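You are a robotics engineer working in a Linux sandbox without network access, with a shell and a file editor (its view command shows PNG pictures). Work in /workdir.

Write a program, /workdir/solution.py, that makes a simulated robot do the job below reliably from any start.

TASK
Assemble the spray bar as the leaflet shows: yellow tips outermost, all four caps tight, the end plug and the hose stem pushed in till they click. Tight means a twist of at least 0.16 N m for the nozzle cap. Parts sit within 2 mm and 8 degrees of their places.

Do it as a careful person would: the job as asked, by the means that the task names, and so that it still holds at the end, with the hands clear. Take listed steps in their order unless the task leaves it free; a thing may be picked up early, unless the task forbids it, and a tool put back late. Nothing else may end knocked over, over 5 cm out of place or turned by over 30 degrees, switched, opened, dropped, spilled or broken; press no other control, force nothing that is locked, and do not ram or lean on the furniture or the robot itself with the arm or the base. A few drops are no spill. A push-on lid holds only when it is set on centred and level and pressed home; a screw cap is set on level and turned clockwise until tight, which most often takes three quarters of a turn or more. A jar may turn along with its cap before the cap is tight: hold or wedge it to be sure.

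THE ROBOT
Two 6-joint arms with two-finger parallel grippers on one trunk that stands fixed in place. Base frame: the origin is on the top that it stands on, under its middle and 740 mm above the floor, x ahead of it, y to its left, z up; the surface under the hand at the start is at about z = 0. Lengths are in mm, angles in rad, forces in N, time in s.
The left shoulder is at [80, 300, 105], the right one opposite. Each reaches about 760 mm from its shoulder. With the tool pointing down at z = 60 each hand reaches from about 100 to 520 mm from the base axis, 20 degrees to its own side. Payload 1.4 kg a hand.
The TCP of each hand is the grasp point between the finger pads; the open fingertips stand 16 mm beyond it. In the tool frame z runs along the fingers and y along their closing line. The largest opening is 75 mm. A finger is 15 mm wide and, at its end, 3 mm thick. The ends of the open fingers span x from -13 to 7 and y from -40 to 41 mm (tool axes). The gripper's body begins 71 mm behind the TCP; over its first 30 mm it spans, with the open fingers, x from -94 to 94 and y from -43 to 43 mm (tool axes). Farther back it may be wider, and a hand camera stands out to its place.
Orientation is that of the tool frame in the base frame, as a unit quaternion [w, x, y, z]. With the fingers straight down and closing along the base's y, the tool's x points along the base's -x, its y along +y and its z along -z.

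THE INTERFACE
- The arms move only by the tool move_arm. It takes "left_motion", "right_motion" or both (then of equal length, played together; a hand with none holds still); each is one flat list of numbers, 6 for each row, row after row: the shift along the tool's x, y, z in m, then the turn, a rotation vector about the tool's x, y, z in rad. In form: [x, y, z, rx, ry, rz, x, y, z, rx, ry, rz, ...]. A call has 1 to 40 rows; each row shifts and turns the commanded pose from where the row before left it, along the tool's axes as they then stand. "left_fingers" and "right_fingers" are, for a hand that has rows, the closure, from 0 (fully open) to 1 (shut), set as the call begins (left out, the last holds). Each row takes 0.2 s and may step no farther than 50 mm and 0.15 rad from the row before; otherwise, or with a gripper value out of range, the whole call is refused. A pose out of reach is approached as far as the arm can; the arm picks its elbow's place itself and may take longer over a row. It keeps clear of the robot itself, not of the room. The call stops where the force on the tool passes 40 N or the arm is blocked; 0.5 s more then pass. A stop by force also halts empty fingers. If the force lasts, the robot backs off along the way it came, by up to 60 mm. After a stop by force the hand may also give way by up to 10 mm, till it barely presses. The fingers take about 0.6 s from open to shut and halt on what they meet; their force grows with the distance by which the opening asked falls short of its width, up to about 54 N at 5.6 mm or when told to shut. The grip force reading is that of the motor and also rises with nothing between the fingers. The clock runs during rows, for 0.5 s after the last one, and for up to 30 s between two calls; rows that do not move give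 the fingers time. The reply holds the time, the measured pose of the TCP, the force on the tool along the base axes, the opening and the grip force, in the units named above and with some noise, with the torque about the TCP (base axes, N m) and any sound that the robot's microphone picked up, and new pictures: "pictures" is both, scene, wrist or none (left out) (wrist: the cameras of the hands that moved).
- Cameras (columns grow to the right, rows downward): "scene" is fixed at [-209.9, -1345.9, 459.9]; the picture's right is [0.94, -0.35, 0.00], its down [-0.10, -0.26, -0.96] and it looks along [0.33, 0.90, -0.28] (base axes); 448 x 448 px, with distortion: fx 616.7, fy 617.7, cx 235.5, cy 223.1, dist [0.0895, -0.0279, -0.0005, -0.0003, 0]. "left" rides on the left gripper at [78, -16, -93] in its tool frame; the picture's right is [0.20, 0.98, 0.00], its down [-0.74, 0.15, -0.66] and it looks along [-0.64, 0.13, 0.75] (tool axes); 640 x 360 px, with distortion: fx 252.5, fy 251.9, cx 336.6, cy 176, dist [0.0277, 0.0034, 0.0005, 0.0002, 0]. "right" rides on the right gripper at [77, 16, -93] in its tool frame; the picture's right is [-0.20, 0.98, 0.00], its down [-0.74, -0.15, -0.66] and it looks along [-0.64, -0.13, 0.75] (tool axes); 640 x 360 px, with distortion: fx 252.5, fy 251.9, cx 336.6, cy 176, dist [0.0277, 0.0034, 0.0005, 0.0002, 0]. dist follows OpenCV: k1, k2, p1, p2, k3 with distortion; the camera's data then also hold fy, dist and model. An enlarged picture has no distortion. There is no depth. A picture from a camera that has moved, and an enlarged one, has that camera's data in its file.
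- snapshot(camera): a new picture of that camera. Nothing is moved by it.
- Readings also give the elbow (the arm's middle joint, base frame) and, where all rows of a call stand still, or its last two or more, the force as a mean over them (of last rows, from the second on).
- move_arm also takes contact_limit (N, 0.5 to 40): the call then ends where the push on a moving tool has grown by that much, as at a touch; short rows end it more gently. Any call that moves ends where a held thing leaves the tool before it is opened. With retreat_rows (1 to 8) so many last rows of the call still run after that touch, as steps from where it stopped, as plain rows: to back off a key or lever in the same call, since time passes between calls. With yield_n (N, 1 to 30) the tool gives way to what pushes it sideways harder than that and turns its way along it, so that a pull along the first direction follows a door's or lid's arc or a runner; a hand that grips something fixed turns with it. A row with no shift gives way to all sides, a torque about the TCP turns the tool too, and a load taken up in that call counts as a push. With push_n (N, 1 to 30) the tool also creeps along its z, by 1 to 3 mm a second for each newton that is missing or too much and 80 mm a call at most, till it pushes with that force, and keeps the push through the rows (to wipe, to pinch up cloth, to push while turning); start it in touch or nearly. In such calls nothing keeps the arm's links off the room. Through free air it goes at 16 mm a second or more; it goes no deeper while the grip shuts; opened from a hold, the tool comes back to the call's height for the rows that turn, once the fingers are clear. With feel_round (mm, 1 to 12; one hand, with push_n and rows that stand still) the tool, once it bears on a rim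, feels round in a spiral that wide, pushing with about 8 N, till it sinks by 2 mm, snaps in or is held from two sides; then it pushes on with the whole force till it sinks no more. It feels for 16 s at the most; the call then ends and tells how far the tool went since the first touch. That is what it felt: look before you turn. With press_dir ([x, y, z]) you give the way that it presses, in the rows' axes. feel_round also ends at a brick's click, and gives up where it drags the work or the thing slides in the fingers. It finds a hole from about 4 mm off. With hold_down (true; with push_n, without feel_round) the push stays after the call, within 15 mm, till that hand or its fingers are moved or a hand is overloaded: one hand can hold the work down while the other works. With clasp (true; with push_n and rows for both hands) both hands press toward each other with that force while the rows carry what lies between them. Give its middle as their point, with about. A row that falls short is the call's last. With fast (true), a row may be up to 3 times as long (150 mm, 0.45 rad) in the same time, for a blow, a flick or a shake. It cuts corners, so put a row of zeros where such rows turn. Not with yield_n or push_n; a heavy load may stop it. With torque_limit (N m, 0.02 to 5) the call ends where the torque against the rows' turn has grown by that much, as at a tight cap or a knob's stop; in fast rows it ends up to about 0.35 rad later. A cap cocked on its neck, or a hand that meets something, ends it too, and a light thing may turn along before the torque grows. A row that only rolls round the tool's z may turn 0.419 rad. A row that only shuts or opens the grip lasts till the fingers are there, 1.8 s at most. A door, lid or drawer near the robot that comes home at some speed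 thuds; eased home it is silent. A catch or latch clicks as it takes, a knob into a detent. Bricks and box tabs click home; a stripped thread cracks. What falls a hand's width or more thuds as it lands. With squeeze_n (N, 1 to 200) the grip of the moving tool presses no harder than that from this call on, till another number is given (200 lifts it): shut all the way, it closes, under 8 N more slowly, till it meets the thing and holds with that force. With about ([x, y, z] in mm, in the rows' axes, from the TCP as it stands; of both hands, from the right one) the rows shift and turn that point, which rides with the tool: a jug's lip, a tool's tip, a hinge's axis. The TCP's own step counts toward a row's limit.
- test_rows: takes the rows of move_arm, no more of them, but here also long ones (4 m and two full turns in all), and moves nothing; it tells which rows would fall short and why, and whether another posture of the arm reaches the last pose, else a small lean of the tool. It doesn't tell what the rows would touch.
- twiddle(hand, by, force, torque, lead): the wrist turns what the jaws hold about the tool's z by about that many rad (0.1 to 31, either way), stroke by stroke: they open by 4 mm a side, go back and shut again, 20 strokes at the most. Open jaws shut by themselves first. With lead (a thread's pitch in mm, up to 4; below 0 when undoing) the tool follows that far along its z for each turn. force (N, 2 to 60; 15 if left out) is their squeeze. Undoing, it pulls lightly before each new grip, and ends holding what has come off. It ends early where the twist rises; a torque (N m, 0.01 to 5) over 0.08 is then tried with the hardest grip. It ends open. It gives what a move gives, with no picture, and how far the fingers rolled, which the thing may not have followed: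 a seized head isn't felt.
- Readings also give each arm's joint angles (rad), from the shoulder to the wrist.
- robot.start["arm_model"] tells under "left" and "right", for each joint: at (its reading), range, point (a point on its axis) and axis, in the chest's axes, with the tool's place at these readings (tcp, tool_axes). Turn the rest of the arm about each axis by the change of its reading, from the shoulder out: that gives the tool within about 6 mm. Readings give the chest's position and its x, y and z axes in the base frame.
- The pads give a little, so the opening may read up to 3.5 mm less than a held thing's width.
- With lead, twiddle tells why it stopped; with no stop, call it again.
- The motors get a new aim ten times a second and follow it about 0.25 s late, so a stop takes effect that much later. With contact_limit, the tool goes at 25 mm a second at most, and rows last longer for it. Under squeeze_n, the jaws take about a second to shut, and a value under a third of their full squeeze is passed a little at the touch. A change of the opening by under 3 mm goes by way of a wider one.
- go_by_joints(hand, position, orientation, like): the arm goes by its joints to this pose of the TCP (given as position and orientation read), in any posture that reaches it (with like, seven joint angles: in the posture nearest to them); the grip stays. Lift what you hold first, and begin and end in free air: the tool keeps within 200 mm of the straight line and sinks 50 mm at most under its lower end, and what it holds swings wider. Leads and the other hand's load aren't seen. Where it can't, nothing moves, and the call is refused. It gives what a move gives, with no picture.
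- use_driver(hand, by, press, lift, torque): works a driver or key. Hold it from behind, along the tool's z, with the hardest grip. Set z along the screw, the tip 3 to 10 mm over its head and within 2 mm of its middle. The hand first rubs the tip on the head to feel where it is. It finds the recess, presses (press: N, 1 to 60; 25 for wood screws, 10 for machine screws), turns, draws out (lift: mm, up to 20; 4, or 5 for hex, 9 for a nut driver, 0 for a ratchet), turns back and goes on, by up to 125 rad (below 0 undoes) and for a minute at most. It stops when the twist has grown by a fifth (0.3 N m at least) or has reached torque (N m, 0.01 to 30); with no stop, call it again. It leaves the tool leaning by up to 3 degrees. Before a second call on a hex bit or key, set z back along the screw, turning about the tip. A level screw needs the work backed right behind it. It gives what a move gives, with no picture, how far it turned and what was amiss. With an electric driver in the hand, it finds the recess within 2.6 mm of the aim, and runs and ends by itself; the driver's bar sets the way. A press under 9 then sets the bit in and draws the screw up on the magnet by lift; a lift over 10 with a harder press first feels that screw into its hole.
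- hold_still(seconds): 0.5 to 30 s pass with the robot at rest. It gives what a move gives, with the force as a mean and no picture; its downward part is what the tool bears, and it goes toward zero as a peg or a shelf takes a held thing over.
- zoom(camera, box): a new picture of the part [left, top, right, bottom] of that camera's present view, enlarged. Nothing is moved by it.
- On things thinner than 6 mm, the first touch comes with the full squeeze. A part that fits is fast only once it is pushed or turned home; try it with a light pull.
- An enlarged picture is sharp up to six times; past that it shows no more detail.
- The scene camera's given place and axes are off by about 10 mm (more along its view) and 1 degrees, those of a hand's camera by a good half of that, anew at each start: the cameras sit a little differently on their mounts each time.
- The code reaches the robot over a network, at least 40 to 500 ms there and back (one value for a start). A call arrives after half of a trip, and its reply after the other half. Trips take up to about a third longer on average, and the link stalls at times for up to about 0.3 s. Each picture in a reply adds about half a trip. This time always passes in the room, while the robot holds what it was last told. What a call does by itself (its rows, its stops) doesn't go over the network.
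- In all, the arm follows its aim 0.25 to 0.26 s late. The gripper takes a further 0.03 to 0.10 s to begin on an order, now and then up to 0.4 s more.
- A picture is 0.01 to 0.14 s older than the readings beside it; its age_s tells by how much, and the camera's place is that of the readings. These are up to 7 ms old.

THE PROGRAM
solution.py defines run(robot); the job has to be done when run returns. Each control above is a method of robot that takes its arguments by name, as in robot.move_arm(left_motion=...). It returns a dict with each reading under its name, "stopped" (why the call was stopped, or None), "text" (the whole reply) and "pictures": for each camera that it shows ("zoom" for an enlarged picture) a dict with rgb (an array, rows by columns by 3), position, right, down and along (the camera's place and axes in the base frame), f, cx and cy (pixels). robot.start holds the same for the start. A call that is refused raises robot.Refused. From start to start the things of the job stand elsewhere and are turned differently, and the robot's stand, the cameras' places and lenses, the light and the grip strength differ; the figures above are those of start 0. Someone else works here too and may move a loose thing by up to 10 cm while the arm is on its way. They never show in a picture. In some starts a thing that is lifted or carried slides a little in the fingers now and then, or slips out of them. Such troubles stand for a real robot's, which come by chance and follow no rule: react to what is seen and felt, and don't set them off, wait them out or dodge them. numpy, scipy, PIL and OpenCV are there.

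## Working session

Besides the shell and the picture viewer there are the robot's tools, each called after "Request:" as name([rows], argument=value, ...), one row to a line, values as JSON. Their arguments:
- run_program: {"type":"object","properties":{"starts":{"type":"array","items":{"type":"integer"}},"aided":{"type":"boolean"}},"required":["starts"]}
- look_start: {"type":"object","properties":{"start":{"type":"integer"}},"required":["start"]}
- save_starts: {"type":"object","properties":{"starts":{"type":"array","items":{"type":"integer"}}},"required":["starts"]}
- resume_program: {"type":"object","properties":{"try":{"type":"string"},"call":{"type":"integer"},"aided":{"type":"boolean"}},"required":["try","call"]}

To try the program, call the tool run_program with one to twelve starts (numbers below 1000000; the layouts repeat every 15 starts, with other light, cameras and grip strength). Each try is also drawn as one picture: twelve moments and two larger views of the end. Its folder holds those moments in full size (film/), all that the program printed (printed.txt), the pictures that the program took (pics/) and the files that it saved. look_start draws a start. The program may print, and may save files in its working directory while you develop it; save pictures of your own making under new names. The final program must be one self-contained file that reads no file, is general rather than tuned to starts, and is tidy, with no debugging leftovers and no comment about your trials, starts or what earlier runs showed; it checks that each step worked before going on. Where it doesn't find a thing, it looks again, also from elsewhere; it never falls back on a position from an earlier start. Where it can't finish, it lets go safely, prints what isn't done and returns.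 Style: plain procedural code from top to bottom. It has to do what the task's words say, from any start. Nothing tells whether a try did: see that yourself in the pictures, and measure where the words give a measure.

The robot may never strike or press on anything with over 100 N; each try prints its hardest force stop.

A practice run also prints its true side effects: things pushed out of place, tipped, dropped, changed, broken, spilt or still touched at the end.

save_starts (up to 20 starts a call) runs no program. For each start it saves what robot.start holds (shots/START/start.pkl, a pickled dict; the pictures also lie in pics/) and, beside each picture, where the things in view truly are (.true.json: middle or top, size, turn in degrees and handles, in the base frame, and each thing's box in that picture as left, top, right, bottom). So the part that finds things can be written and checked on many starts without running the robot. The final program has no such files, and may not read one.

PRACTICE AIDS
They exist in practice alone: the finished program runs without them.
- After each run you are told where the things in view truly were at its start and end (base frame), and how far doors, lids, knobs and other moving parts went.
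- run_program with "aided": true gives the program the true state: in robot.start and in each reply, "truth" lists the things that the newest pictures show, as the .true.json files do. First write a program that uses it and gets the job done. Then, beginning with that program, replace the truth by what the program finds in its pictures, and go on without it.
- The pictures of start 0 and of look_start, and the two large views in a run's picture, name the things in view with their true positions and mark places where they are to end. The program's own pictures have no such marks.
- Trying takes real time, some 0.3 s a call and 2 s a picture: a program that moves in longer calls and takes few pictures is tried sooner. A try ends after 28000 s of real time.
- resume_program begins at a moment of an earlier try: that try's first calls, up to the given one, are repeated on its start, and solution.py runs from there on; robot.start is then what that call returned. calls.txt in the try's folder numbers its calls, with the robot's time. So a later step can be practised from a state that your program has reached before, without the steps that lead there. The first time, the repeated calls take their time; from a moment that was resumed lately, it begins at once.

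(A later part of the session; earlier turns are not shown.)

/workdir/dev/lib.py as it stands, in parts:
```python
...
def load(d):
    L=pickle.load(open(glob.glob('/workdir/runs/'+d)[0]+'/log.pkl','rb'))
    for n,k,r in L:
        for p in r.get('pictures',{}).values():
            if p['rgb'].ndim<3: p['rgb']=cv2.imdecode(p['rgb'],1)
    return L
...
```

Request:
run_program(starts=[188,189,190,191,192,193,194])

```text
start 188: the program ran to its end; ended at 1301 s after 644 calls; force stops 0; side effects: none; picture: runs/046_start188/film.png
truly, at the start (base frame, mm): tip filter middle [184.0, -193.0, 7.0], turned 115.0 degrees; spray tip middle [149.0, -383.0, 8.0], turned 88.0 degrees; tip filter middle [382.0, 28.0, 15.0], turned 156.0 degrees; spray tip middle [135.0, -60.0, 11.0], turned -100.0 degrees; tip filter middle [278.0, -143.0, 15.0], turned -84.0 degrees; spray tip middle [415.0, -98.0, 11.0], turned 131.0 degrees; tip filter middle [380.0, -352.0, 15.0], turned 16.0 degrees; spray tip middle [405.0, -230.0, 11.0], turned -157.0 degrees; nozzle cap middle [520.0, 98.0, 11.0], turned -179.0 degrees; nozzle cap middle [287.0, -13.0, 11.0], turned -161.0 degrees; nozzle cap middle [348.0, -463.0, 11.0], turned 77.0 degrees; nozzle cap middle [45.0, -450.0, 11.0], turned 123.0 degrees; end plug middle [268.0, 127.0, 10.0], turned -92.0 degrees; hose stem middle [292.0, -549.0, 10.0], turned 166.0 degrees; spray bar leaflet middle [581.0, -223.0, 133.0], turned -96.0 degrees
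truly, at the end (base frame, mm): spray tip middle [340.0, -93.0, 89.0], turned 41.0 degrees; spray tip middle [340.0, -171.0, 89.0], turned -130.0 degrees; spray tip middle [340.0, -249.0, 89.0], turned -153.0 degrees; spray tip middle [340.0, -327.0, 89.0], turned -81.0 degrees; nozzle cap middle [340.0, -93.0, 79.0], turned 121.0 degrees; nozzle cap middle [340.0, -171.0, 79.0], turned -155.0 degrees; nozzle cap middle [340.0, -327.0, 79.0], turned -178.0 degrees; nozzle cap middle [340.0, -249.0, 79.0], turned -180.0 degrees; end plug middle [340.0, -40.0, 40.0], turned 180.0 degrees; hose stem middle [340.0, -389.0, 40.0], turned 0.0 degrees; clear strainer dome middle [230.0, -910.0, 29.0], turned -90.0 degrees; clogged screen middle [410.0, -890.0, 25.0], turned -90.0 degrees
The spray bar is assembled.

start 189: the program ran to its end; ended at 1249 s after 714 calls; force stops 0; side effects: none; picture: runs/046_start189/film.png
truly, at the start (base frame, mm): tip filter middle [296.0, 340.0, 15.0], turned 38.0 degrees; spray tip middle [311.0, -222.0, 11.0], turned -155.0 degrees; tip filter middle [278.0, 49.0, 15.0], turned -75.0 degrees; spray tip middle [291.0, 114.0, 11.0], turned 89.0 degrees; spray tip middle [129.0, -377.0, 11.0], turned 17.0 degrees; tip filter middle [417.0, 165.0, 15.0], turned 38.0 degrees; spray tip middle [379.0, -335.0, 11.0], turned -128.0 degrees; nozzle cap middle [216.0, 242.0, 11.0], turned 22.0 degrees; nozzle cap middle [395.0, 112.0, 11.0], turned 81.0 degrees; nozzle cap middle [158.0, -452.0, 11.0], turned 18.0 degrees; end plug middle [303.0, 192.0, 10.0], turned -124.0 degrees; hose stem middle [360.0, -251.0, 10.0], turned 119.0 degrees; spray bar leaflet middle [595.0, 48.0, 133.0], turned -87.0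 degrees
truly, at the end (base frame, mm): spray tip middle [340.0, 57.0, 89.0], turned -154.0 degrees; tip filter middle [340.0, -99.0, 69.0], turned 143.0 degrees; spray tip middle [340.0, -21.0, 89.0], turned 65.0 degrees; tip filter middle [340.0, -177.0, 69.0], turned 15.0 degrees; spray tip middle [340.0, -99.0, 89.0], turned -87.0 degrees; nozzle cap middle [340.0, 57.0, 79.0], turned -15.0 degrees; nozzle cap middle [340.0, -21.0, 79.0], turned 53.0 degrees; nozzle cap middle [340.0, -177.0, 79.0], turned -150.0 degrees; nozzle cap middle [340.0, -99.0, 79.0], turned -135.0 degrees; end plug middle [340.0, 110.0, 40.0], turned 180.0 degrees; hose stem middle [340.0, -239.0, 40.0], turned 180.0 degrees; clear strainer dome middle [230.0, -760.0, 29.0], turned -90.0 degrees; blue ring nut middle [320.0, -740.0, 9.0], turned -90.0 degrees; clogged screen middle [410.0, -740.0, 25.0], turned -90.0 degrees
The spray bar is assembled.

start 190: the program ran to its end; ended at 1179 s after 550 calls; force stops 0; side effects: none; picture: runs/046_start190/film.png
truly, at the start (base frame, mm): tip filter middle [263.0, -86.0, 15.0], turned -14.0 degrees; spray tip middle [263.0, 259.0, 11.0], turned 22.0 degrees; tip filter middle [271.0, 57.0, 15.0], turned 143.0 degrees; spray tip middle [389.0, -174.0, 11.0], turned -161.0 degrees; tip filter middle [219.0, 350.0, 15.0], turned -42.0 degrees; spray tip middle [412.0, 147.0, 11.0], turned -125.0 degrees; tip filter middle [161.0, -163.0, 15.0], turned -129.0 degrees; spray tip middle [118.0, -5.0, 11.0], turned -155.0 degrees; nozzle cap middle [197.0, 423.0, 11.0], turned 15.0 degrees; nozzle cap middle [422.0, 212.0, 11.0], turned 3.0 degrees; nozzle cap middle [427.0, -4.0, 11.0], turned 106.0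 degrees; nozzle cap middle [322.0, -325.0, 11.0], turned 158.0 degrees; end plug middle [279.0, 329.0, 10.0], turned -124.0 degrees; hose stem middle [517.0, -218.0, 10.0], turned 107.0 degrees; spray bar leaflet middle [611.0, 84.0, 133.0], turned -90.0 degrees; clogged screen middle [410.0, -640.0, 25.0], turned -90.0 degrees
truly, at the end (base frame, mm): tip filter middle [340.0, 1.0, 69.0], turned 30.0 degrees; spray tip middle [340.0, 157.0, 89.0], turned 7.0 degrees; tip filter middle [340.0, 79.0, 69.0], turned -172.0 degrees; spray tip middle [340.0, 1.0, 89.0], turned -42.0 degrees; tip filter middle [340.0, 157.0, 69.0], turned -42.0 degrees; spray tip middle [340.0, 80.0, 89.0], turned -80.0 degrees; tip filter middle [340.0, -77.0, 69.0], turned -98.0 degrees; spray tip middle [340.0, -77.0, 89.0], turned -104.0 degrees; nozzle cap middle [340.0, 157.0, 79.0], turned -15.0 degrees; nozzle cap middle [340.0, 79.0, 79.0], turned -30.0 degrees; nozzle cap middle [340.0, 1.0, 79.0], turned 72.0 degrees; nozzle cap middle [340.0, -77.0, 79.0], turned -82.0 degrees; end plug middle [340.0, 210.0, 40.0], turned 180.0 degrees; hose stem middle [340.0, -139.0, 40.0], turned 179.0 degrees; clear strainer dome middle [230.0, -660.0, 29.0], turned -90.0 degrees; blue ring nut middle [320.0, -640.0, 9.0], turned -90.0 degrees
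The spray bar is assembled.

start 191: the program ran to its end; ended at 1048 s after 551 calls; force stops 0; side effects: none; picture: runs/046_start191/film.png
truly, at the start (base frame, mm): tip filter middle [272.0, 323.0, 15.0], turned 14.0 degrees; spray tip middle [146.0, 304.0, 11.0], turned 169.0 degrees; tip filter middle [39.0, 583.0, 15.0], turned 95.0 degrees; spray tip middle [237.0, 65.0, 11.0], turned 36.0 degrees; tip filter middle [270.0, 361.0, 15.0], turned -118.0 degrees; spray tip middle [164.0, 0.0, 11.0], turned -44.0 degrees; tip filter middle [291.0, 150.0, 15.0], turned -106.0 degrees; spray tip middle [255.0, 258.0, 11.0], turned -157.0 degrees; nozzle cap middle [96.0, 631.0, 11.0], turned -12.0 degrees; nozzle cap middle [347.0, 529.0, 11.0], turned -127.0 degrees; nozzle cap middle [450.0, 34.0, 11.0], turned -67.0 degrees; end plug middle [458.0, 631.0, 10.0], turned -116.0 degrees; hose stem middle [365.0, 76.0, 10.0], turned 146.0 degrees; clogged screen middle [410.0, -340.0, 25.0], turned -90.0 degrees; blue ring nut middle [320.0, -340.0, 9.0], turned -90.0 degrees; spray bar leaflet middle [580.0, 347.0, 133.0], turned -80.0 degrees
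truly, at the end (base frame, mm): tip filter middle [340.0, 301.0, 69.0], turned -63.0 degrees; spray tip middle [340.0, 379.0, 89.0], turned -103.0 degrees; spray tip middle [340.0, 301.0, 89.0], turned 16.0 degrees; tip filter middle [340.0, 223.0, 69.0], turned -2.0 degrees; spray tip middle [340.0, 223.0, 89.0], turned -128.0 degrees; nozzle cap middle [340.0, 457.0, 79.0], turned -164.0 degrees; nozzle cap middle [340.0, 379.0, 79.0], turned -60.0 degrees; nozzle cap middle [340.0, 301.0, 79.0], turned -20.0 degrees; nozzle cap middle [340.0, 223.0, 79.0], turned -2.0 degrees; end plug middle [340.0, 510.0, 40.0], turned 0.0 degrees; hose stem middle [340.0, 161.0, 40.0], turned 177.0 degrees; clean screen middle [230.0, -630.0, 25.0], turned -90.0 degrees; clear strainer dome middle [230.0, -360.0, 29.0], turned -90.0 degrees; blue ring nut middle [320.0, -340.0, 9.0], turned -90.0 degrees; red scrap tray middle [370.0, -690.0, 18.0], turned -90.0 degrees; clogged screen middle [410.0, -340.0, 25.0], turned -90.0 degrees
The spray bar is assembled.

start 192: the program ran to its end; ended at 952 s after 486 calls; force stops 0; side effects: none; picture: runs/046_start192/film.png
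truly, at the start (base frame, mm): tip filter middle [282.0, 205.0, 15.0], turned -30.0 degrees; spray tip middle [229.0, -93.0, 15.0], turned -100.0 degrees; tip filter middle [274.0, 151.0, 15.0], turned -1.0 degrees; spray tip middle [138.0, -21.0, 11.0], turned 13.0 degrees; tip filter middle [165.0, 46.0, 15.0], turned -36.0 degrees; spray tip middle [402.0, 64.0, 11.0], turned -60.0 degrees; tip filter middle [454.0, -49.0, 15.0], turned 133.0 degrees; spray tip middle [161.0, 250.0, 11.0], turned -22.0 degrees; nozzle cap middle [435.0, 326.0, 11.0], turned -106.0 degrees; nozzle cap middle [440.0, 135.0, 11.0], turned 101.0 degrees; nozzle cap middle [94.0, -115.0, 11.0], turned 40.0 degrees; nozzle cap middle [312.0, -189.0, 11.0], turned -147.0 degrees; end plug middle [355.0, 340.0, 10.0], turned -130.0 degrees; hose stem middle [315.0, -64.0, 10.0], turned 168.0 degrees; clogged screen middle [410.0, -540.0, 25.0], turned -90.0 degrees; spray bar leaflet middle [603.0, 121.0, 133.0], turned -88.0 degrees
truly, at the end (base frame, mm): tip filter middle [340.0, 179.0, 69.0], turned 14.0 degrees; spray tip middle [340.0, 22.0, 89.0], turned -99.0 degrees; tip filter middle [340.0, 257.0, 69.0], turned 105.0 degrees; spray tip middle [341.0, 101.0, 89.0], turned 57.0 degrees; tip filter middle [340.0, 101.0, 69.0], turned 99.0 degrees; spray tip middle [340.0, 179.0, 89.0], turned 1.0 degrees; tip filter middle [340.0, 23.0, 69.0], turned 162.0 degrees; spray tip middle [340.0, 257.0, 89.0], turned -35.0 degrees; nozzle cap middle [340.0, 257.0, 79.0], turned 149.0 degrees; nozzle cap middle [340.0, 179.0, 79.0], turned 151.0 degrees; nozzle cap middle [340.0, 101.0, 79.0], turned -179.0 degrees; nozzle cap middle [340.0, 23.0, 79.0], turned 139.0 degrees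; end plug middle [340.0, 310.0, 40.0], turned 180.0 degrees; hose stem middle [340.0, -39.0, 40.0], turned 1.0 degrees; clear strainer dome middle [230.0, -560.0, 29.0], turned -90.0 degrees; blue ring nut middle [320.0, -540.0, 9.0], turned -90.0 degrees
The spray bar is assembled.

start 193: the program ran to its end; ended at 1045 s after 467 calls; force stops 0; side effects: none; picture: runs/046_start193/film.png
truly, at the start (base frame, mm): spray tip middle [250.0, 34.0, 11.0], turned 143.0 degrees; tip filter middle [318.0, -131.0, 21.0], turned -137.0 degrees; spray tip middle [283.0, -90.0, 11.0], turned 69.0 degrees; tip filter middle [280.0, -203.0, 15.0], turned -91.0 degrees; spray tip middle [165.0, -345.0, 11.0], turned -158.0 degrees; tip filter middle [313.0, 11.0, 15.0], turned 157.0 degrees; spray tip middle [441.0, -335.0, 11.0], turned 58.0 degrees; nozzle cap middle [320.0, 151.0, 11.0], turned 48.0 degrees; nozzle cap middle [369.0, 31.0, 11.0], turned -109.0 degrees; nozzle cap middle [278.0, -397.0, 11.0], turned -99.0 degrees; nozzle cap middle [127.0, -531.0, 11.0], turned 147.0 degrees; end plug middle [416.0, 160.0, 10.0], turned -79.0 degrees; hose stem middle [413.0, -416.0, 10.0], turned 135.0 degrees; spray bar leaflet middle [579.0, -75.0, 133.0], turned -94.0 degrees
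truly, at the end (base frame, mm): tip filter middle [340.0, -43.0, 69.0], turned 68.0 degrees; spray tip middle [340.0, -43.0, 89.0], turned -97.0 degrees; tip filter middle [340.0, -277.0, 69.0], turned -91.0 degrees; spray tip middle [340.0, -121.0, 89.0], turned 128.0 degrees; spray tip middle [339.0, -199.0, 89.0], turned -158.0 degrees; tip filter middle [340.0, -121.0, 69.0], turned -115.0 degrees; spray tip middle [340.0, -276.0, 89.0], turned -138.0 degrees; nozzle cap middle [340.0, -43.0, 79.0], turned -42.0 degrees; nozzle cap middle [340.0, -121.0, 79.0], turned -120.0 degrees; nozzle cap middle [340.0, -199.0, 79.0], turned -150.0 degrees; nozzle cap middle [340.0, -277.0, 79.0], turned -120.0 degrees; end plug middle [340.0, 10.0, 40.0], turned 180.0 degrees; hose stem middle [340.0, -339.0, 40.0], turned 0.0 degrees; blue ring nut middle [320.0, -840.0, 9.0], turned -90.0 degrees; clear strainer dome middle [230.0, -860.0, 29.0], turned -90.0 degrees; clogged screen middle [410.0, -840.0, 25.0], turned -90.0 degrees
The spray bar is assembled.

start 194: the program ran to its end; ended at 1073 s after 487 calls; force stops 0; side effects: none; picture: runs/046_start194/film.png
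truly, at the start (base frame, mm): tip filter middle [274.0, -138.0, 15.0], turned 85.0 degrees; spray tip middle [293.0, -267.0, 11.0], turned 64.0 degrees; tip filter middle [415.0, -338.0, 15.0], turned -112.0 degrees; spray tip middle [473.0, -197.0, 11.0], turned -117.0 degrees; spray tip middle [195.0, -565.0, 11.0], turned -14.0 degrees; tip filter middle [412.0, -192.0, 15.0], turned 108.0 degrees; spray tip middle [396.0, -381.0, 11.0], turned 156.0 degrees; nozzle cap middle [452.0, -77.0, 11.0], turned -89.0 degrees; nozzle cap middle [240.0, 111.0, 11.0], turned 146.0 degrees; nozzle cap middle [171.0, -479.0, 11.0], turned -6.0 degrees; nozzle cap middle [392.0, -465.0, 11.0], turned -16.0 degrees; end plug middle [423.0, 66.0, 10.0], turned -146.0 degrees; hose stem middle [351.0, -547.0, 10.0], turned 124.0 degrees; spray bar leaflet middle [604.0, -208.0, 133.0], turned -90.0 degrees
truly, at the end (base frame, mm): spray tip middle [340.0, -327.0, 89.0], turned 152.0 degrees; spray tip middle [340.0, -171.0, 89.0], turned -178.0 degrees; spray tip middle [340.0, -249.0, 89.0], turned 77.0 degrees; spray tip middle [340.0, -93.0, 89.0], turned -117.0 degrees; nozzle cap middle [340.0, -171.0, 79.0], turned -134.0 degrees; nozzle cap middle [340.0, -93.0, 79.0], turned 42.0 degrees; nozzle cap middle [340.0, -327.0, 79.0], turned 46.0 degrees; nozzle cap middle [340.0, -249.0, 79.0], turned 28.0 degrees; end plug middle [340.0, -40.0, 40.0], turned 180.0 degrees; hose stem middle [340.0, -389.0, 40.0], turned 40.0 degrees; clear strainer dome middle [230.0, -910.0, 29.0], turned -90.0 degrees; clogged screen middle [410.0, -890.0, 25.0], turned -90.0 degrees
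The spray bar is assembled.
```

```bash
cd /workdir; cat dev/ends.py; cat dev/again.py; python dev/again.py '045_*'; python dev/ends.py '045_*'
```

```text
import sys,glob,json,cv2,numpy as np
BAR={0:-210,1:-260,2:-160,3:-60,4:-60,5:-160,6:40,7:-60,8:-210,9:-60,10:40,11:340,12:140,13:-160,14:-210}
rows=[]
for d in sorted(sum([glob.glob('/workdir/runs/'+a) for a in sys.argv[1:]],[]),key=lambda d:int(d.split('start')[-1])):
    s=int(d.split('start')[-1]); by=BAR[s%15]
    seats=[(340,by-179,40)]+[(340,by+y,82) for y in(-117,-39,39,117)]+[(340,by+170,40)]
    last={}
    for f in sorted(glob.glob(d+'/pics/*zoom*.json'),key=lambda f:int(f.split('/')[-1].split('_')[0])):
        j=json.load(open(f)); j=j.get('camera',j) if isinstance(j.get('camera'),dict) else j
        H,W=cv2.imread(f[:-5]+'.png').shape[:2] if 'HW' not in dir() else HW; HW=(H,W)
        ray=np.array(j['right'])*(W/2-j['cx'])/j['f']+np.array(j['down'])*(H/2-j['cy'])/j['f']+np.array(j['along']); ray/=np.linalg.norm(ray)
        v=np.array(seats)-j['position']; off=np.linalg.norm(np.cross(v,ray),axis=1); k=off.argmin()
        if off[k]<26 and np.linalg.norm(v[k])<215: last[k]=f[:-5]+'.png'
    row=[]
    for k in range(6):
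        im=cv2.imread(last[k]) if k in last else np.zeros((360,640,3),np.uint8); h,w=im.shape[:2]
        im=cv2.resize(im[:,int(w*.12):int(w*.88)],(250,185),interpolation=cv2.INTER_AREA)
        cv2.putText(im,f"{s} {['stem','1','2','3','4','plug'][k]} #{last.get(k,'/_').split('/')[-1].split('_')[0]}",(3,14),0,0.5,(255,0,255),1); row.append(im)
    rows.append(np.hstack(row))
cv2.imwrite('/tmp/m.png',np.vstack(rows))
import glob,json,cv2,numpy as np,sys
rows=[]
for d in sorted(sum([glob.glob('/workdir/runs/'+a) for a in sys.argv[1:]],[]),key=lambda d:int(d.split('start')[-1])):
    F=sorted(glob.glob(d+'/pics/*.png'),key=lambda f:int(f.split('/')[-1].split('_')[0]))
    kind=['z' if 'zoom' in f else 'w' for f in F]; runs=[]; 
    for i,k in enumerate(kind):
        if k=='w' and (i==0 or kind[i-1]=='z'): runs.append([i,0])
        if k=='w': runs[-1][1]+=1
    print(d.split('/')[-1],'zooms',kind.count('z'),'wide runs',[(F[i].split('/')[-1][:3],n) for i,n in runs])
    for i,n in runs[1:]:
        Z=[f for f in F[:i] if 'zoom' in f][-3:]; nxt=[f for f in F[i:] if 'zoom' in f][:2]
        row=[]
        for f in ([None]*3+Z)[-3:]+(nxt+[None]*2)[:2]:
            im=cv2.resize(cv2.imread(f),(300,169),interpolation=cv2.INTER_AREA) if f else np.zeros((169,300,3),np.uint8)
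            if f: cv2.putText(im,d.split('start')[-1]+' #'+f.split('/')[-1][:3],(3,14),0,0.5,(255,0,255),1)
            row.append(im)
        rows.append(np.hstack(row))
if rows: cv2.imwrite('/tmp/m.png',np.vstack(rows))
045_start180 zooms 134 wide runs [('000', 39)]
045_start181 zooms 147 wide runs [('000', 39), ('160', 36)]
045_start182 zooms 136 wide runs [('000', 39)]
045_start183 zooms 132 wide runs [('000', 39)]
045_start184 zooms 130 wide runs [('000', 39)]
045_start185 zooms 130 wide runs [('000', 39)]
045_start186 zooms 158 wide runs [('000', 39), ('067', 36)]
045_start187 zooms 136 wide runs [('000', 39)]
```

View /tmp/m.png

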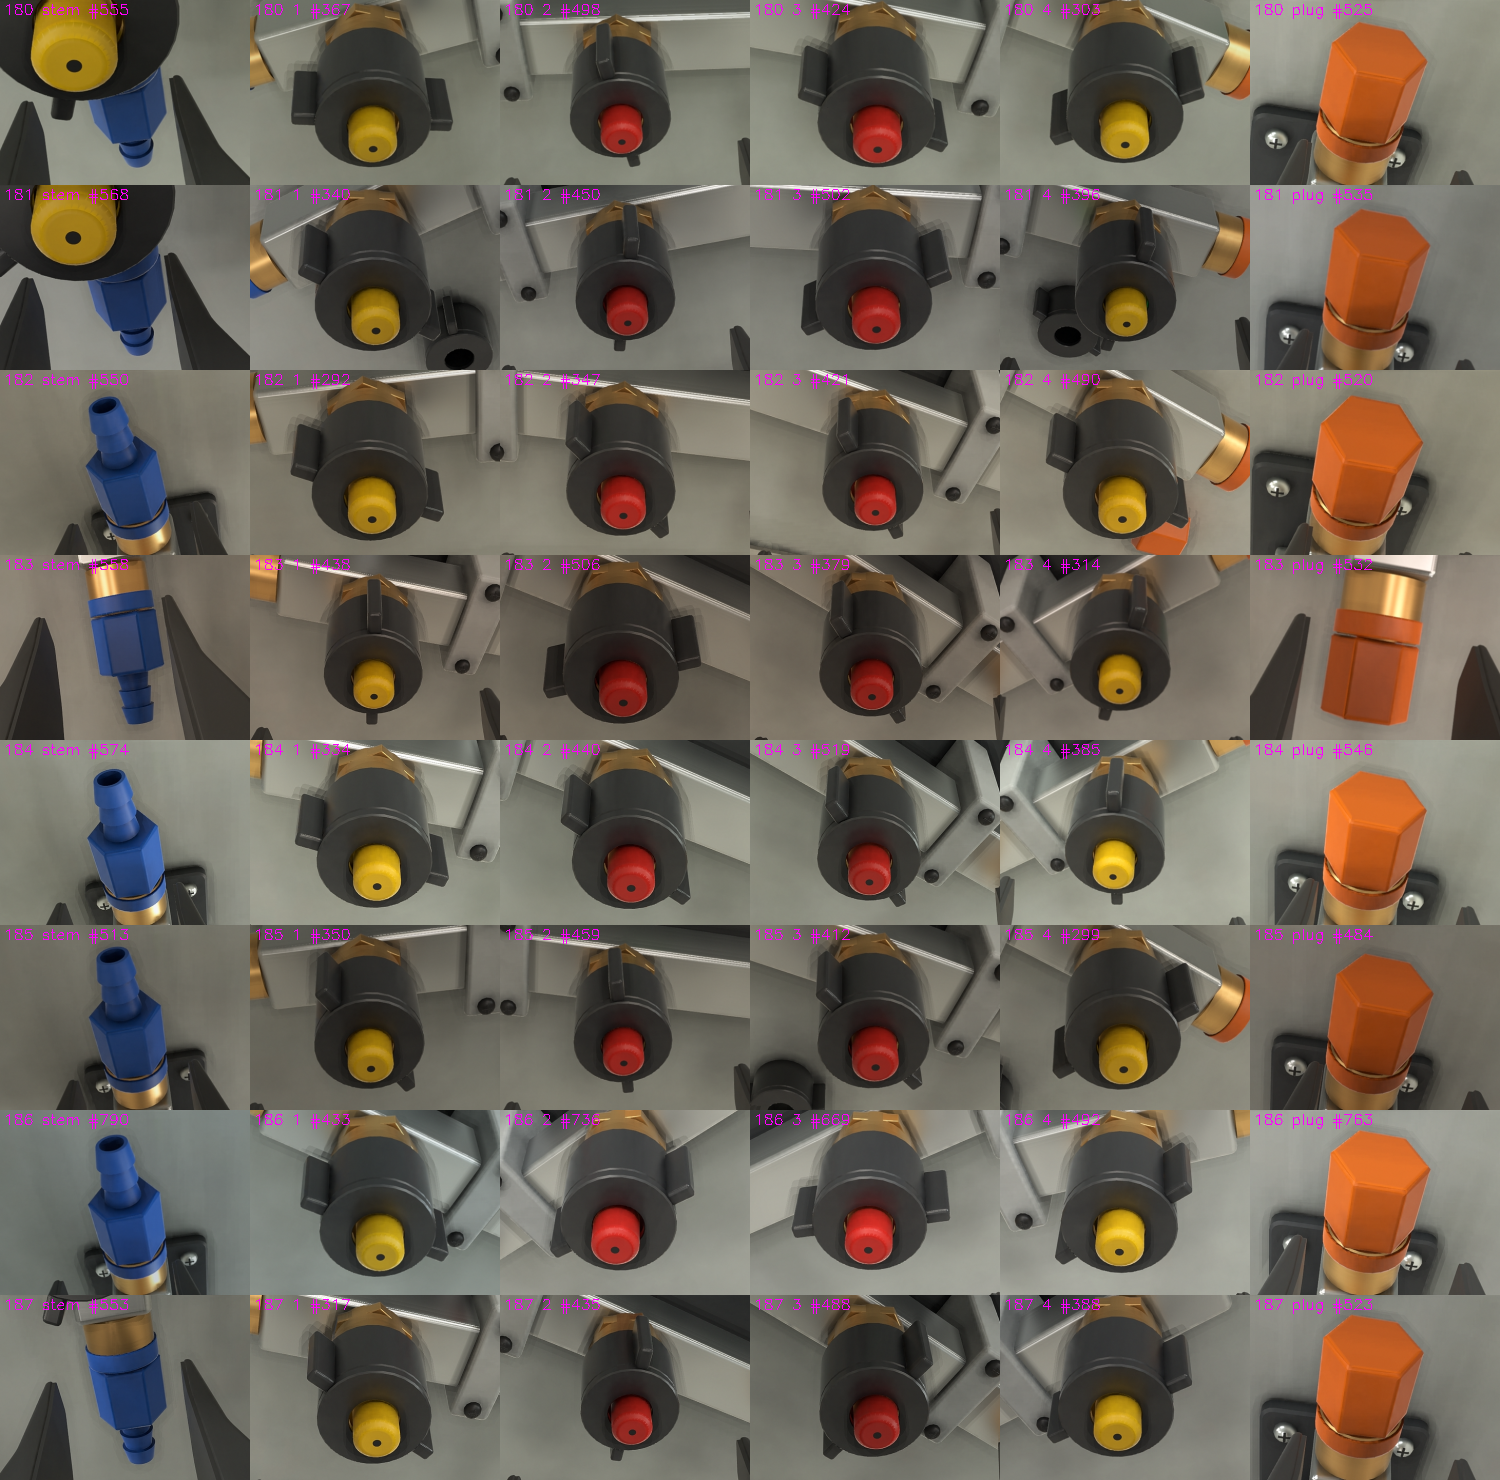

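```bash
cd /workdir; python dev/again.py '045_*' '046_*'; cp /tmp/m.png /tmp/again.png; python dev/ends.py '046_*'
```

```text
045_start180 zooms 134 wide runs [('000', 39)]
045_start181 zooms 147 wide runs [('000', 39), ('160', 36)]
045_start182 zooms 136 wide runs [('000', 39)]
045_start183 zooms 132 wide runs [('000', 39)]
045_start184 zooms 130 wide runs [('000', 39)]
045_start185 zooms 130 wide runs [('000', 39)]
045_start186 zooms 158 wide runs [('000', 39), ('067', 36)]
045_start187 zooms 136 wide runs [('000', 39)]
046_start188 zooms 163 wide runs [('000', 39), ('544', 36)]
046_start189 zooms 157 wide runs [('000', 39)]
046_start190 zooms 138 wide runs [('000', 39), ('187', 36)]
046_start191 zooms 148 wide runs [('000', 39), ('215', 36)]
046_start192 zooms 136 wide runs [('000', 39)]
046_start193 zooms 138 wide runs [('000', 39)]
046_start194 zooms 134 wide runs [('000', 39), ('136', 36)]
```

View /tmp/m.png

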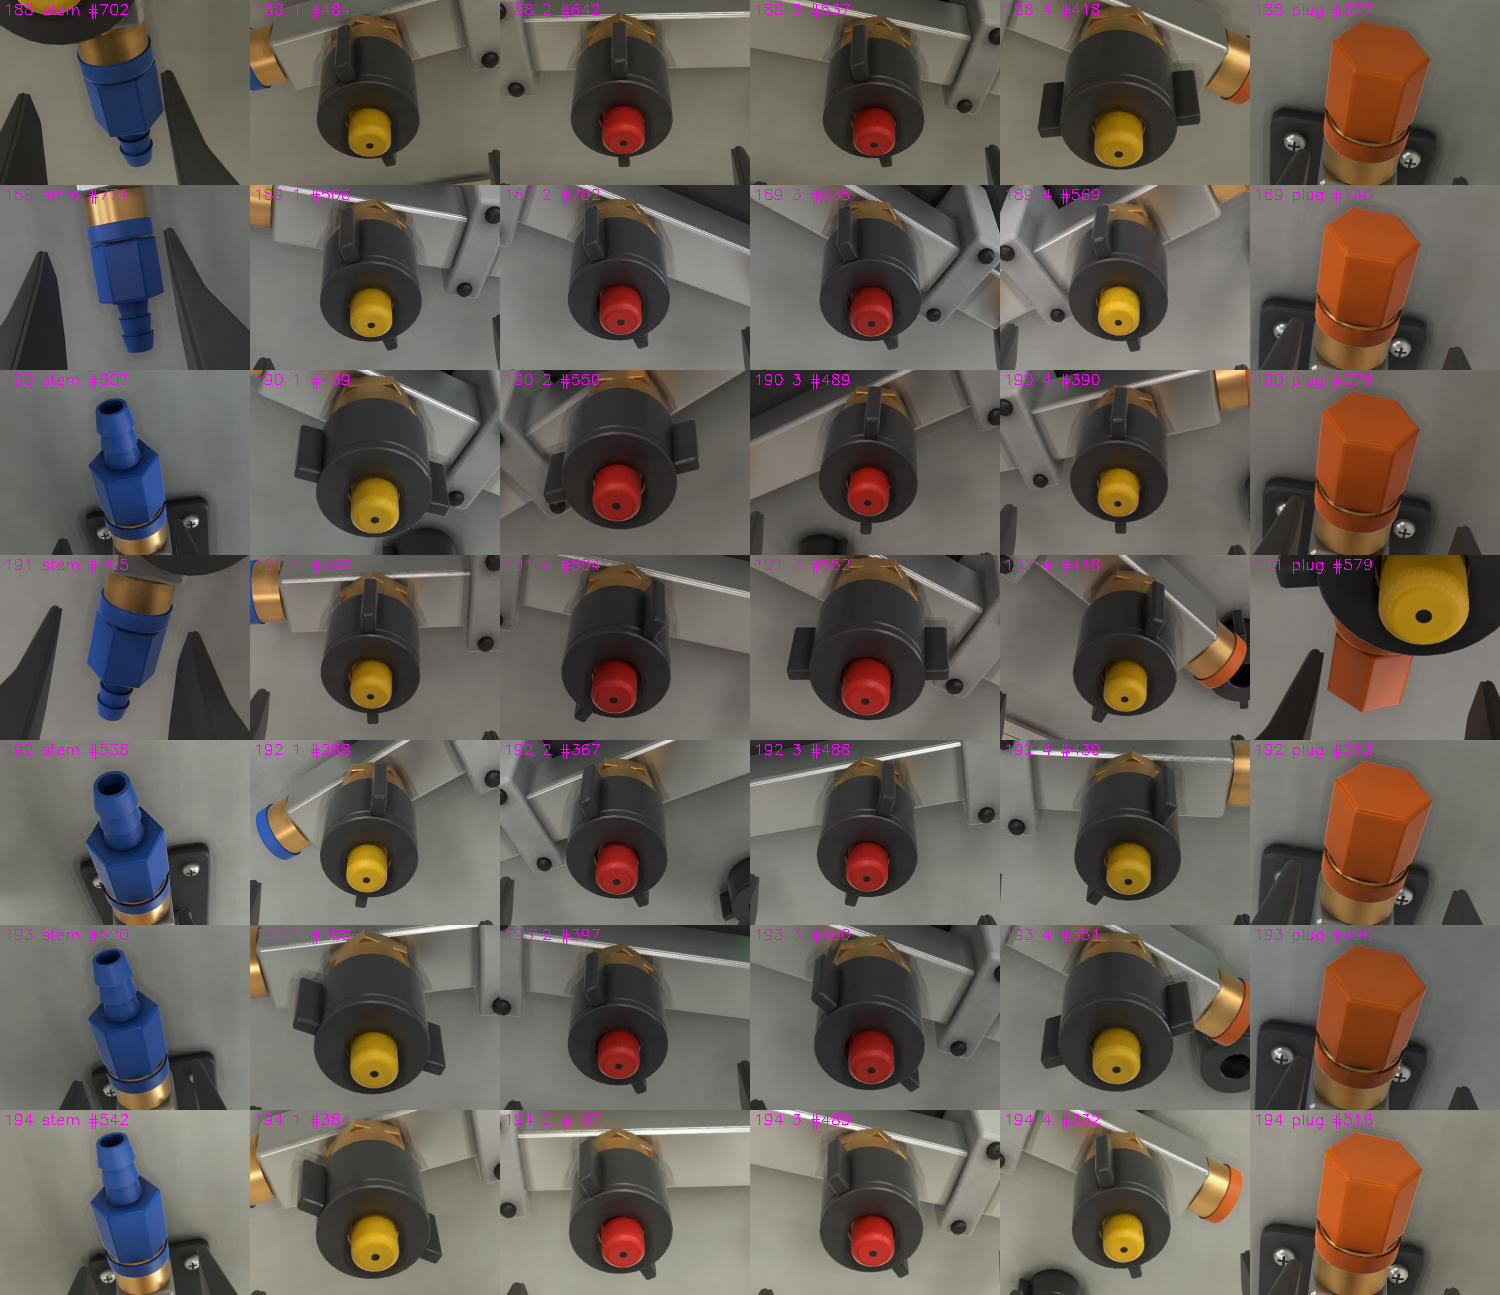

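View /tmp/again.png

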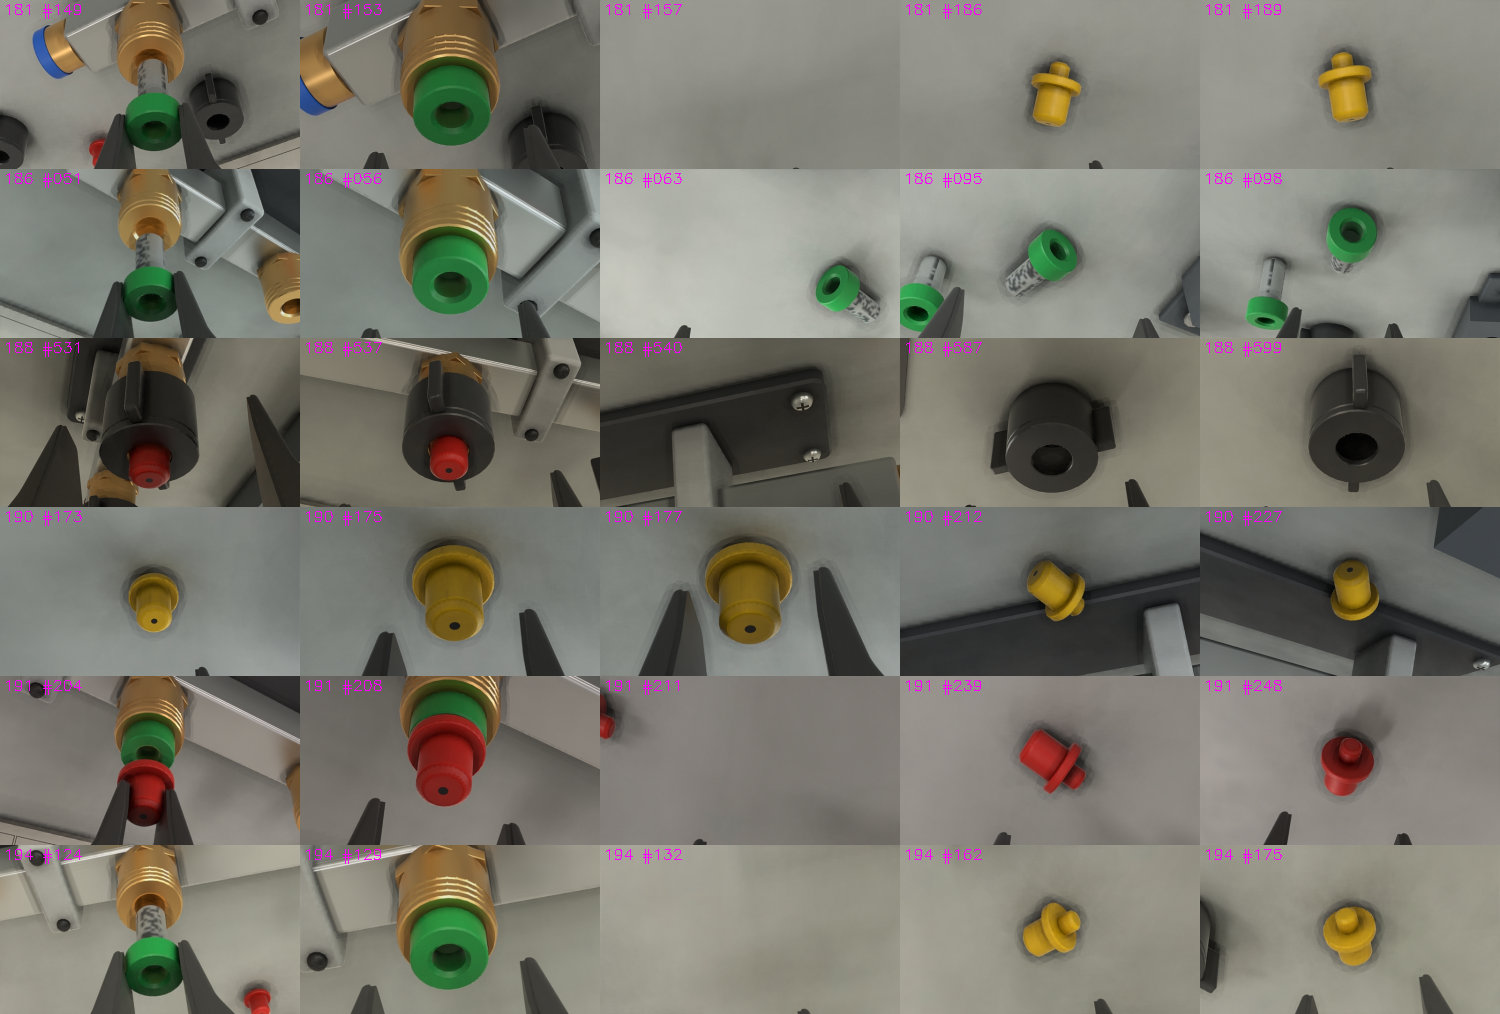

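```bash
cd /workdir; ls runs/046_start190; awk '$1+0>=170 && $1+0<=190' runs/046_start190/calls.txt | cut -c1-420; head -3 runs/046_start190/calls.txt | cut -c1-300; ls runs/046_start190/pics | grep png | awk -F_ '$1+0>=170 && $1+0<=260' | tr '\n' ' '; cat dev/m.py
```

```text
calls.txt
film
film.png
pics
printed.txt
solution.py
170 350.6 s move_arm
171 353.1 s move_arm
172 357.2 s move_arm
173 361.8 s move_arm
174 363.6 s test_rows
175 370.9 s move_arm
176 371.1 s zoom
177 372.5 s test_rows
178 379.2 s move_arm
179 379.5 s test_rows
180 380.3 s test_rows
181 381.1 s test_rows
182 382.0 s test_rows
183 382.3 s test_rows
184 383.1 s test_rows
185 384.0 s test_rows
186 384.9 s test_rows
187 385.5 s test_rows
188 392.8 s move_arm
189 393.0 s zoom
190 395.9 s move_arm
1 1.6 s move_arm
2 8.1 s move_arm
3 11.7 s move_arm
173_zoom.png 175_zoom.png 177_zoom.png 187_left.png 187_right.png 189_left.png 189_right.png 190_left.png 190_right.png 191_left.png 191_right.png 192_left.png 192_right.png 193_left.png 193_right.png 195_left.png 195_right.png 196_left.png 196_right.png 197_left.png 197_right.png 198_left.png 198_right.png 199_left.png 199_right.png 201_left.png 201_right.png 202_left.png 202_right.png 203_left.png 203_right.png 204_left.png 204_right.png 205_left.png 205_right.png 206_left.png 206_right.png 208_left.png 208_right.png 212_zoom.png 227_zoom.png 229_zoom.png 231_zoom.png 233_zoom.png 245_zoom.png 248_zoom.png 251_zoom.png 253_zoom.png 255_zoom.png import sys,glob,cv2,numpy as np
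# m.py cols run:sel,sel run:sel ...   (sel = call number, call range a-b, or name; 'n.name' for both)
n=int(sys.argv[1]); sel=[]
for arg in sys.argv[2:]:
    run,what=arg.split(':'); fs=sorted(glob.glob(glob.glob('/workdir/runs/'+run)[0]+'/dbg_*.jpg'))
    for a in what.split(','):
        num,_,name=a.partition('.') if a[0].isdigit() else ('0-9999','',a)
        lo,_,hi=num.partition('-')
        sel+=[f for f in fs if int(lo)<=int(f.split('dbg_')[1].split('_')[1])<=int(hi or lo) and name in f.split('dbg_')[1]]
w=min(1500//n,500); h=w*9//16
ims=[cv2.resize(cv2.imread(f),(w,h),interpolation=cv2.INTER_AREA) for f in sel]
while len(ims)%n: ims.append(np.zeros((h,w,3),np.uint8))
cv2.imwrite('/tmp/m.png',np.vstack([np.hstack(ims[i:i+n]) for i in range(0,len(ims),n)])); print(len(sel))
```

```bash
cd /workdir; cat src/75_handle.py
```

```text
# ---------------------------------------------------------------- moving one hand

def fingers_to(hand, opening):
    return {hand + '_fingers': float(np.clip(1 - opening / 75, 0, 1))}


def set_fingers(job, hand, opening, **options):
    move(job, **{hand + '_motion': [0.] * 18}, **fingers_to(hand, opening), **options)


def line_to(job, hand, position, axes, step):
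    """Joint angles along the straight line from the hand's pose to this one, as far as it is in reach."""
    start, start_axes = hand_pose(job, hand)
    swing = turn_vector(axes @ start_axes.T)
    shares = np.linspace(0, 1, int(max(norm(position - start) / step, norm(swing) / 0.1)) + 2)[1:]
    path = [joints_for(job, hand, start + share * (position - start), turn(share * swing) @ start_axes, -0.15)
            for share in shares]
    return [joints_now(job, hand), *itertools.takewhile(lambda q: q is not None, path)]


def shift_by(job, hand, shift, step=6.):
    position, axes = hand_pose(job, hand)
    return play(job, {hand: line_to(job, hand, position + shift, axes, step)})


def run_up(job, hand, position, axes, way):
    """Joint angles that end at the pose with every joint moving as it will along way: no slack is left to take up."""
    goal, behind = (joints_for(job, hand, position - back * way, axes, -0.1) for back in (0, 8))
    if goal is None or behind is None:
        return None
    stretch = np.where(goal - behind < -0.001, -1, 1) * np.maximum(np.abs(goal - behind), 0.013)
    return [goal - share * stretch for share in (1, 1, 0.6, 0.3, 0.1, 0)]


def approach(job, hand, position, axes, way):
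    """Go to a pose close by."""
    tail = run_up(job, hand, position, axes, way)
    if tail:
        play(job, {hand: sweep(hand, joints_now(job, hand), tail[0]) + tail[1:]})


def is_at(job, hand, q):
    return np.abs(joints_now(job, hand) - q).max() < 0.1


def park(job, hand):
    """Take a hand out of the other one's way; a move that ends early, at a joint's end, is taken up again."""
    for _ in range(3):
        if not is_at(job, hand, sided(hand, PARKED)):
            play(job, {hand: way_to(job, hand, sided(hand, PARKED), job['reply'][hand + '_width'])})


def travel(job, hand, position, axes, way, opening=None, onward=0.):
    """Go to a pose from anywhere, provided that the hand can then go onward along way; tell whether it got there."""
    park(job, OTHER[hand])
    tail, last = run_up(job, hand, position, axes, way), joints_for(job, hand, position + onward * way, axes, -0.1)
    if tail is None or last is None:
        return False
    for _ in range(3):
        path = way_to(job, hand, tail[0], max(job['reply'][hand + '_width'], opening or 0)) + tail[1:]
        if clears_body(job, hand, path + [last]):
            play(job, {hand: path}, **(fingers_to(hand, opening) if opening else {}))
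            if is_at(job, hand, tail[-1]):
                return True
        elif is_at(job, hand, sided(hand, PARKED)):
            break
        else:
            park(job, hand)
    note('REFUSED', position, last)  # DEV
    job['refused'][hand].append(last)
    return False


# ---------------------------------------------------------------- taking and letting go

RISE = 25.    # how far the hand rises from a part that it has let go


def is_holding(job, hand):
    part = job['held'][hand]
    return part is not None and HOLD[part['kind']][1] - 7 < job['reply'][hand + '_width'] < HOLD[part['kind']][1] + 14


def note_miss(job, hand, point):
    job['misses'].append((point, hand_pose(job, hand)[1]))
    note('MISS')  # DEV


def close_on(job, hand, part, squeeze):
    """Grip the part and note how it sits in the hand; tell whether the fingers met it."""
    set_fingers(job, hand, 0, squeeze_n=squeeze)
    position, axes = relative(hand_pose(job, hand), (part['position'], part['axes']))
    if part['kind'] in ('filter', 'tip'):
        axes = axes @ rot_z(np.arctan2(-axes[1, 0], axes[1, 1]))
    part['in hand'] = position - [0, position[1] + HOLD[part['kind']][0] * axes[1, 2], 0], axes
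    job['held'][hand] = part
    note('  gripped', job['reply'][hand + '_width'], job['reply'][hand + '_finger_force'], part['in hand'][0] + HOLD[part['kind']][0] * axes[:, 2])  # DEV
    return is_holding(job, hand)


def let_go(job, hand, rise=RISE):
    part = job['held'][hand]
    set_fingers(job, hand, max(job['reply'][hand + '_width'], HOLD[part['kind']][1]) + 12)
    job['held'][hand] = None
    shift_by(job, hand, rise * UP)


def take(job, part, plan):
    """From above the part: line up, go down, grip and lift. Tells whether the part is in the hand."""
    hand, grip = plan['hand'], (plan['spin'], plan['lean'], -0.5)
    position, axes = tool_on(part, *grip)
    rise = max(6., body_of(part)[:, 2].max() + 4 - (FINGER_END @ axes.T + position)[:, 2].min()) * UP
    for tries_left in range(4, -1, -1):
        position, axes = tool_on(part, *grip)
        approach(job, hand, position + rise, axes, -UP)
        if not refit(job, hand, part):
            return False
        miss = tool_on(part, *grip)[0] - hand_pose(job, hand)[0]
        note('  pick miss', miss + rise)  # DEV
        if norm(miss[:2]) < (1.3 if tries_left > 1 else 2.5):
            break
    else:
        return False
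    for _ in range(2):
        shift_by(job, hand, miss * UP, 3.)
        if not refit(job, hand, part):
            shift_by(job, hand, rise + 15 * UP)
            return False
        miss = tool_on(part, *grip)[0] - hand_pose(job, hand)[0]
        note('  at grip', miss)  # DEV
        if miss[2] > -1.5:
            break
    if close_on(job, hand, part, 30):
        shift_by(job, hand, 45 * UP)
    if not is_holding(job, hand):
        let_go(job, hand)
    return is_holding(job, hand)


def measure_held(job, view, part):
    """Measure how the part sits between the fingers, where it may have slid; tell whether it was made out."""
    hand, layers = view['hand'], layers_of(part['colour'])
    errors, fingers = job['errors'][hand], finger_shape(job['reply'][hand + '_width'])
    own = dict(view, place=CAMERA_PLACE[hand] + errors[MOUNT], axes=turn(errors[MOUNT_TURN]) @ camera_axes(hand))
    (position, axes), along = part['in hand'], HOLD[part['kind']][0]
    fit = fit_shape(own, layers, position, axes, (1.5, 1., 1.5), (0.015, 0.02, 0.1), 3.5, fingers)
    if fit['match'] < 0.7:
        best = 1.15 * fit['match'] * fit['seen']
        for x, z, tilt in itertools.product((0, -6, 6), (0, -6, 6), (0, -0.3, 0.3)):
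            turned = rot_y(tilt) @ axes
            slid = position + along * (axes[:, 2] - turned[:, 2]) + [x, 0, z]
            trial = fit_shape(own, layers, slid, turned, (4., 1., 4.), (0.03, 0.15, 0.2), 5., fingers)
            middle = trial['position'] + along * trial['axes'][:, 2]
            merit = trial['match'] * trial['seen'] * np.exp(-norm(middle - position - along * axes[:, 2]) / 40)
            if merit > best and -16 < middle[0] < 11 and -8 < middle[2] < 22:
                fit, best = trial, merit
    show(own, 'held', [(layers, fit)], fingers)  # DEV
    note('  held', fit['position'] - position, np.degrees(turn_vector(axes.T @ fit['axes'])), round(fit['match'], 2), round(fit['seen']))  # DEV
    if fit['match'] > 0.5:
        part['in hand'] = fit['position'], fit['axes']
    return fit['match'] > 0.5


def held_pose(job, hand, q=None):
    position, axes = true_hand(hand, job['errors'][hand], joints_now(job, hand) if q is None else q)
    offset, attitude = job['held'][hand]['in hand']
    return position + axes @ offset, axes @ attitude


def carry(job, hand, goal):
    """Take the held part to where it waits before going in; tell whether it got there."""
    part = job['held'][hand]
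    for least in (1., 1., 1., -2., -2.):
        cost, spin = best_setting(job, room(job, part), hand, part['kind'], goal, part['in hand'], least)
        waiting = setting_poses(goal, part['in hand'], spin)[2]
        if cost < np.inf and travel(job, hand, *waiting, -goal['out'], onward=goal['entry'] + 16):
            return is_holding(job, hand)
    return False


def lay_down(job, hand, goal):
    """Lower the held part onto the table under it and let go; one that is to stand is not pressed, lest it topple."""
    part = job['held'][hand]
    position, axes = hand_pose(job, hand)
    own, own_axes = held_pose(job, hand)
    swing = turn(np.cross(own_axes[:, 2], goal['axes'][:, 2]))
    approach(job, hand, goal['position'] + 8 * UP + swing @ (position - own), swing @ axes, -UP)
    own, own_axes = held_pose(job, hand)
    shift_by(job, hand, -(own[2] + lowest_point(part['kind'], own_axes) + (0 if is_upright(goal) else 2)) * UP, 2.5)
    part['position'], part['axes'] = held_pose(job, hand)
    let_go(job, hand, 40.)
    note('laid down', part['position'], part['axes'][:, 2])  # DEV


def put_aside(job, hand):
    """Lay the held part on the nearest free spot that the hand can reach, in whichever way it can rest."""
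    part, here = job['held'][hand], hand_pose(job, hand)[0]
    for tilt in RESTING_TILTS[part['kind']]:
        for goal in table_goals(job, part, tilt, here):
            if best_setting(job, room(job, part), hand, part['kind'], goal, part['in hand'], 4.)[0] < 6:
                if carry(job, hand, goal):
                    lay_down(job, hand, goal)
                return
```

```bash
cd /workdir; python - <<'P'
import json,glob,cv2,numpy as np
d='runs/046_start190'
L=[l.split() for l in open(d+'/calls.txt')]
z=[l for l in L if l[-1]=='zoom']
Z=sorted(glob.glob(d+'/pics/*zoom.png'),key=lambda f:int(f.split('/')[-1][:3]))
print(len(z),len(Z))
for l,f in zip(z,Z):
    n=int(f.split('/')[-1][:3])
    if 165<n<260:
        j=json.load(open(f[:-4]+'.json')); print(l,n,np.round(j['position']),np.round(j['along'],2))
i=[int(l[0]) for l,f in zip(z,Z) if '177_' in f][0]
print([' '.join(l) for l in L[i-6:i+14]])
ims=[cv2.resize(cv2.imread(d+'/pics/'+n+'.png'),(640,360)) for n in('175_zoom','177_zoom','187_left','212_zoom')]
cv2.imwrite('/tmp/m.png',np.vstack([np.hstack(ims[:2]),np.hstack(ims[2:])]))
P
```

```text
138 138
['142', '264.3', 's', 'zoom'] 173 [ 101. -101.  149.] [ 0.13  0.74 -0.65]
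['144', '267.2', 's', 'zoom'] 175 [ 100. -100.  123.] [ 0.13  0.74 -0.66]
['146', '269.8', 's', 'zoom'] 177 [100. -99. 111.] [ 0.13  0.74 -0.66]
['176', '371.1', 's', 'zoom'] 212 [181.  94. 104.] [ 0.95 -0.15 -0.29]
['189', '393.0', 's', 'zoom'] 227 [180.  38.  79.] [ 0.93  0.35 -0.13]
['191', '396.0', 's', 'zoom'] 229 [181.  35.  53.] [ 0.92  0.37 -0.14]
['193', '399.1', 's', 'zoom'] 231 [181.  36.  35.] [ 0.92  0.37 -0.14]
['195', '401.1', 's', 'zoom'] 233 [181.  36.  35.] [ 0.92  0.37 -0.14]
['206', '430.6', 's', 'zoom'] 245 [ 308. -141.  181.] [-0.14 -0.1  -0.98]
['209', '434.0', 's', 'zoom'] 248 [ 300. -141.  179.] [-0.12 -0.12 -0.99]
['211', '437.0', 's', 'zoom'] 251 [ 302. -141.  158.] [-0.12 -0.11 -0.99]
['213', '440.2', 's', 'zoom'] 253 [ 302. -141.  139.] [-0.12 -0.11 -0.99]
['215', '442.1', 's', 'zoom'] 255 [ 302. -141.  138.] [-0.12 -0.11 -0.99]
['141 264.1 s move_arm', '142 264.3 s zoom', '143 267.0 s move_arm', '144 267.2 s zoom', '145 269.6 s move_arm', '146 269.8 s zoom', '147 271.8 s move_arm', '148 274.7 s move_arm', '149 275.0 s test_rows', '150 278.3 s move_arm', '151 279.8 s move_arm', '152 282.1 s move_arm', '153 288.0 s move_arm', '154 291.1 s move_arm', '155 298.0 s move_arm', '156 301.6 s move_arm', '157 304.1 s move_arm', '158 307.1 s move_arm', '159 311.2 s move_arm', '160 314.8 s move_arm']
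```

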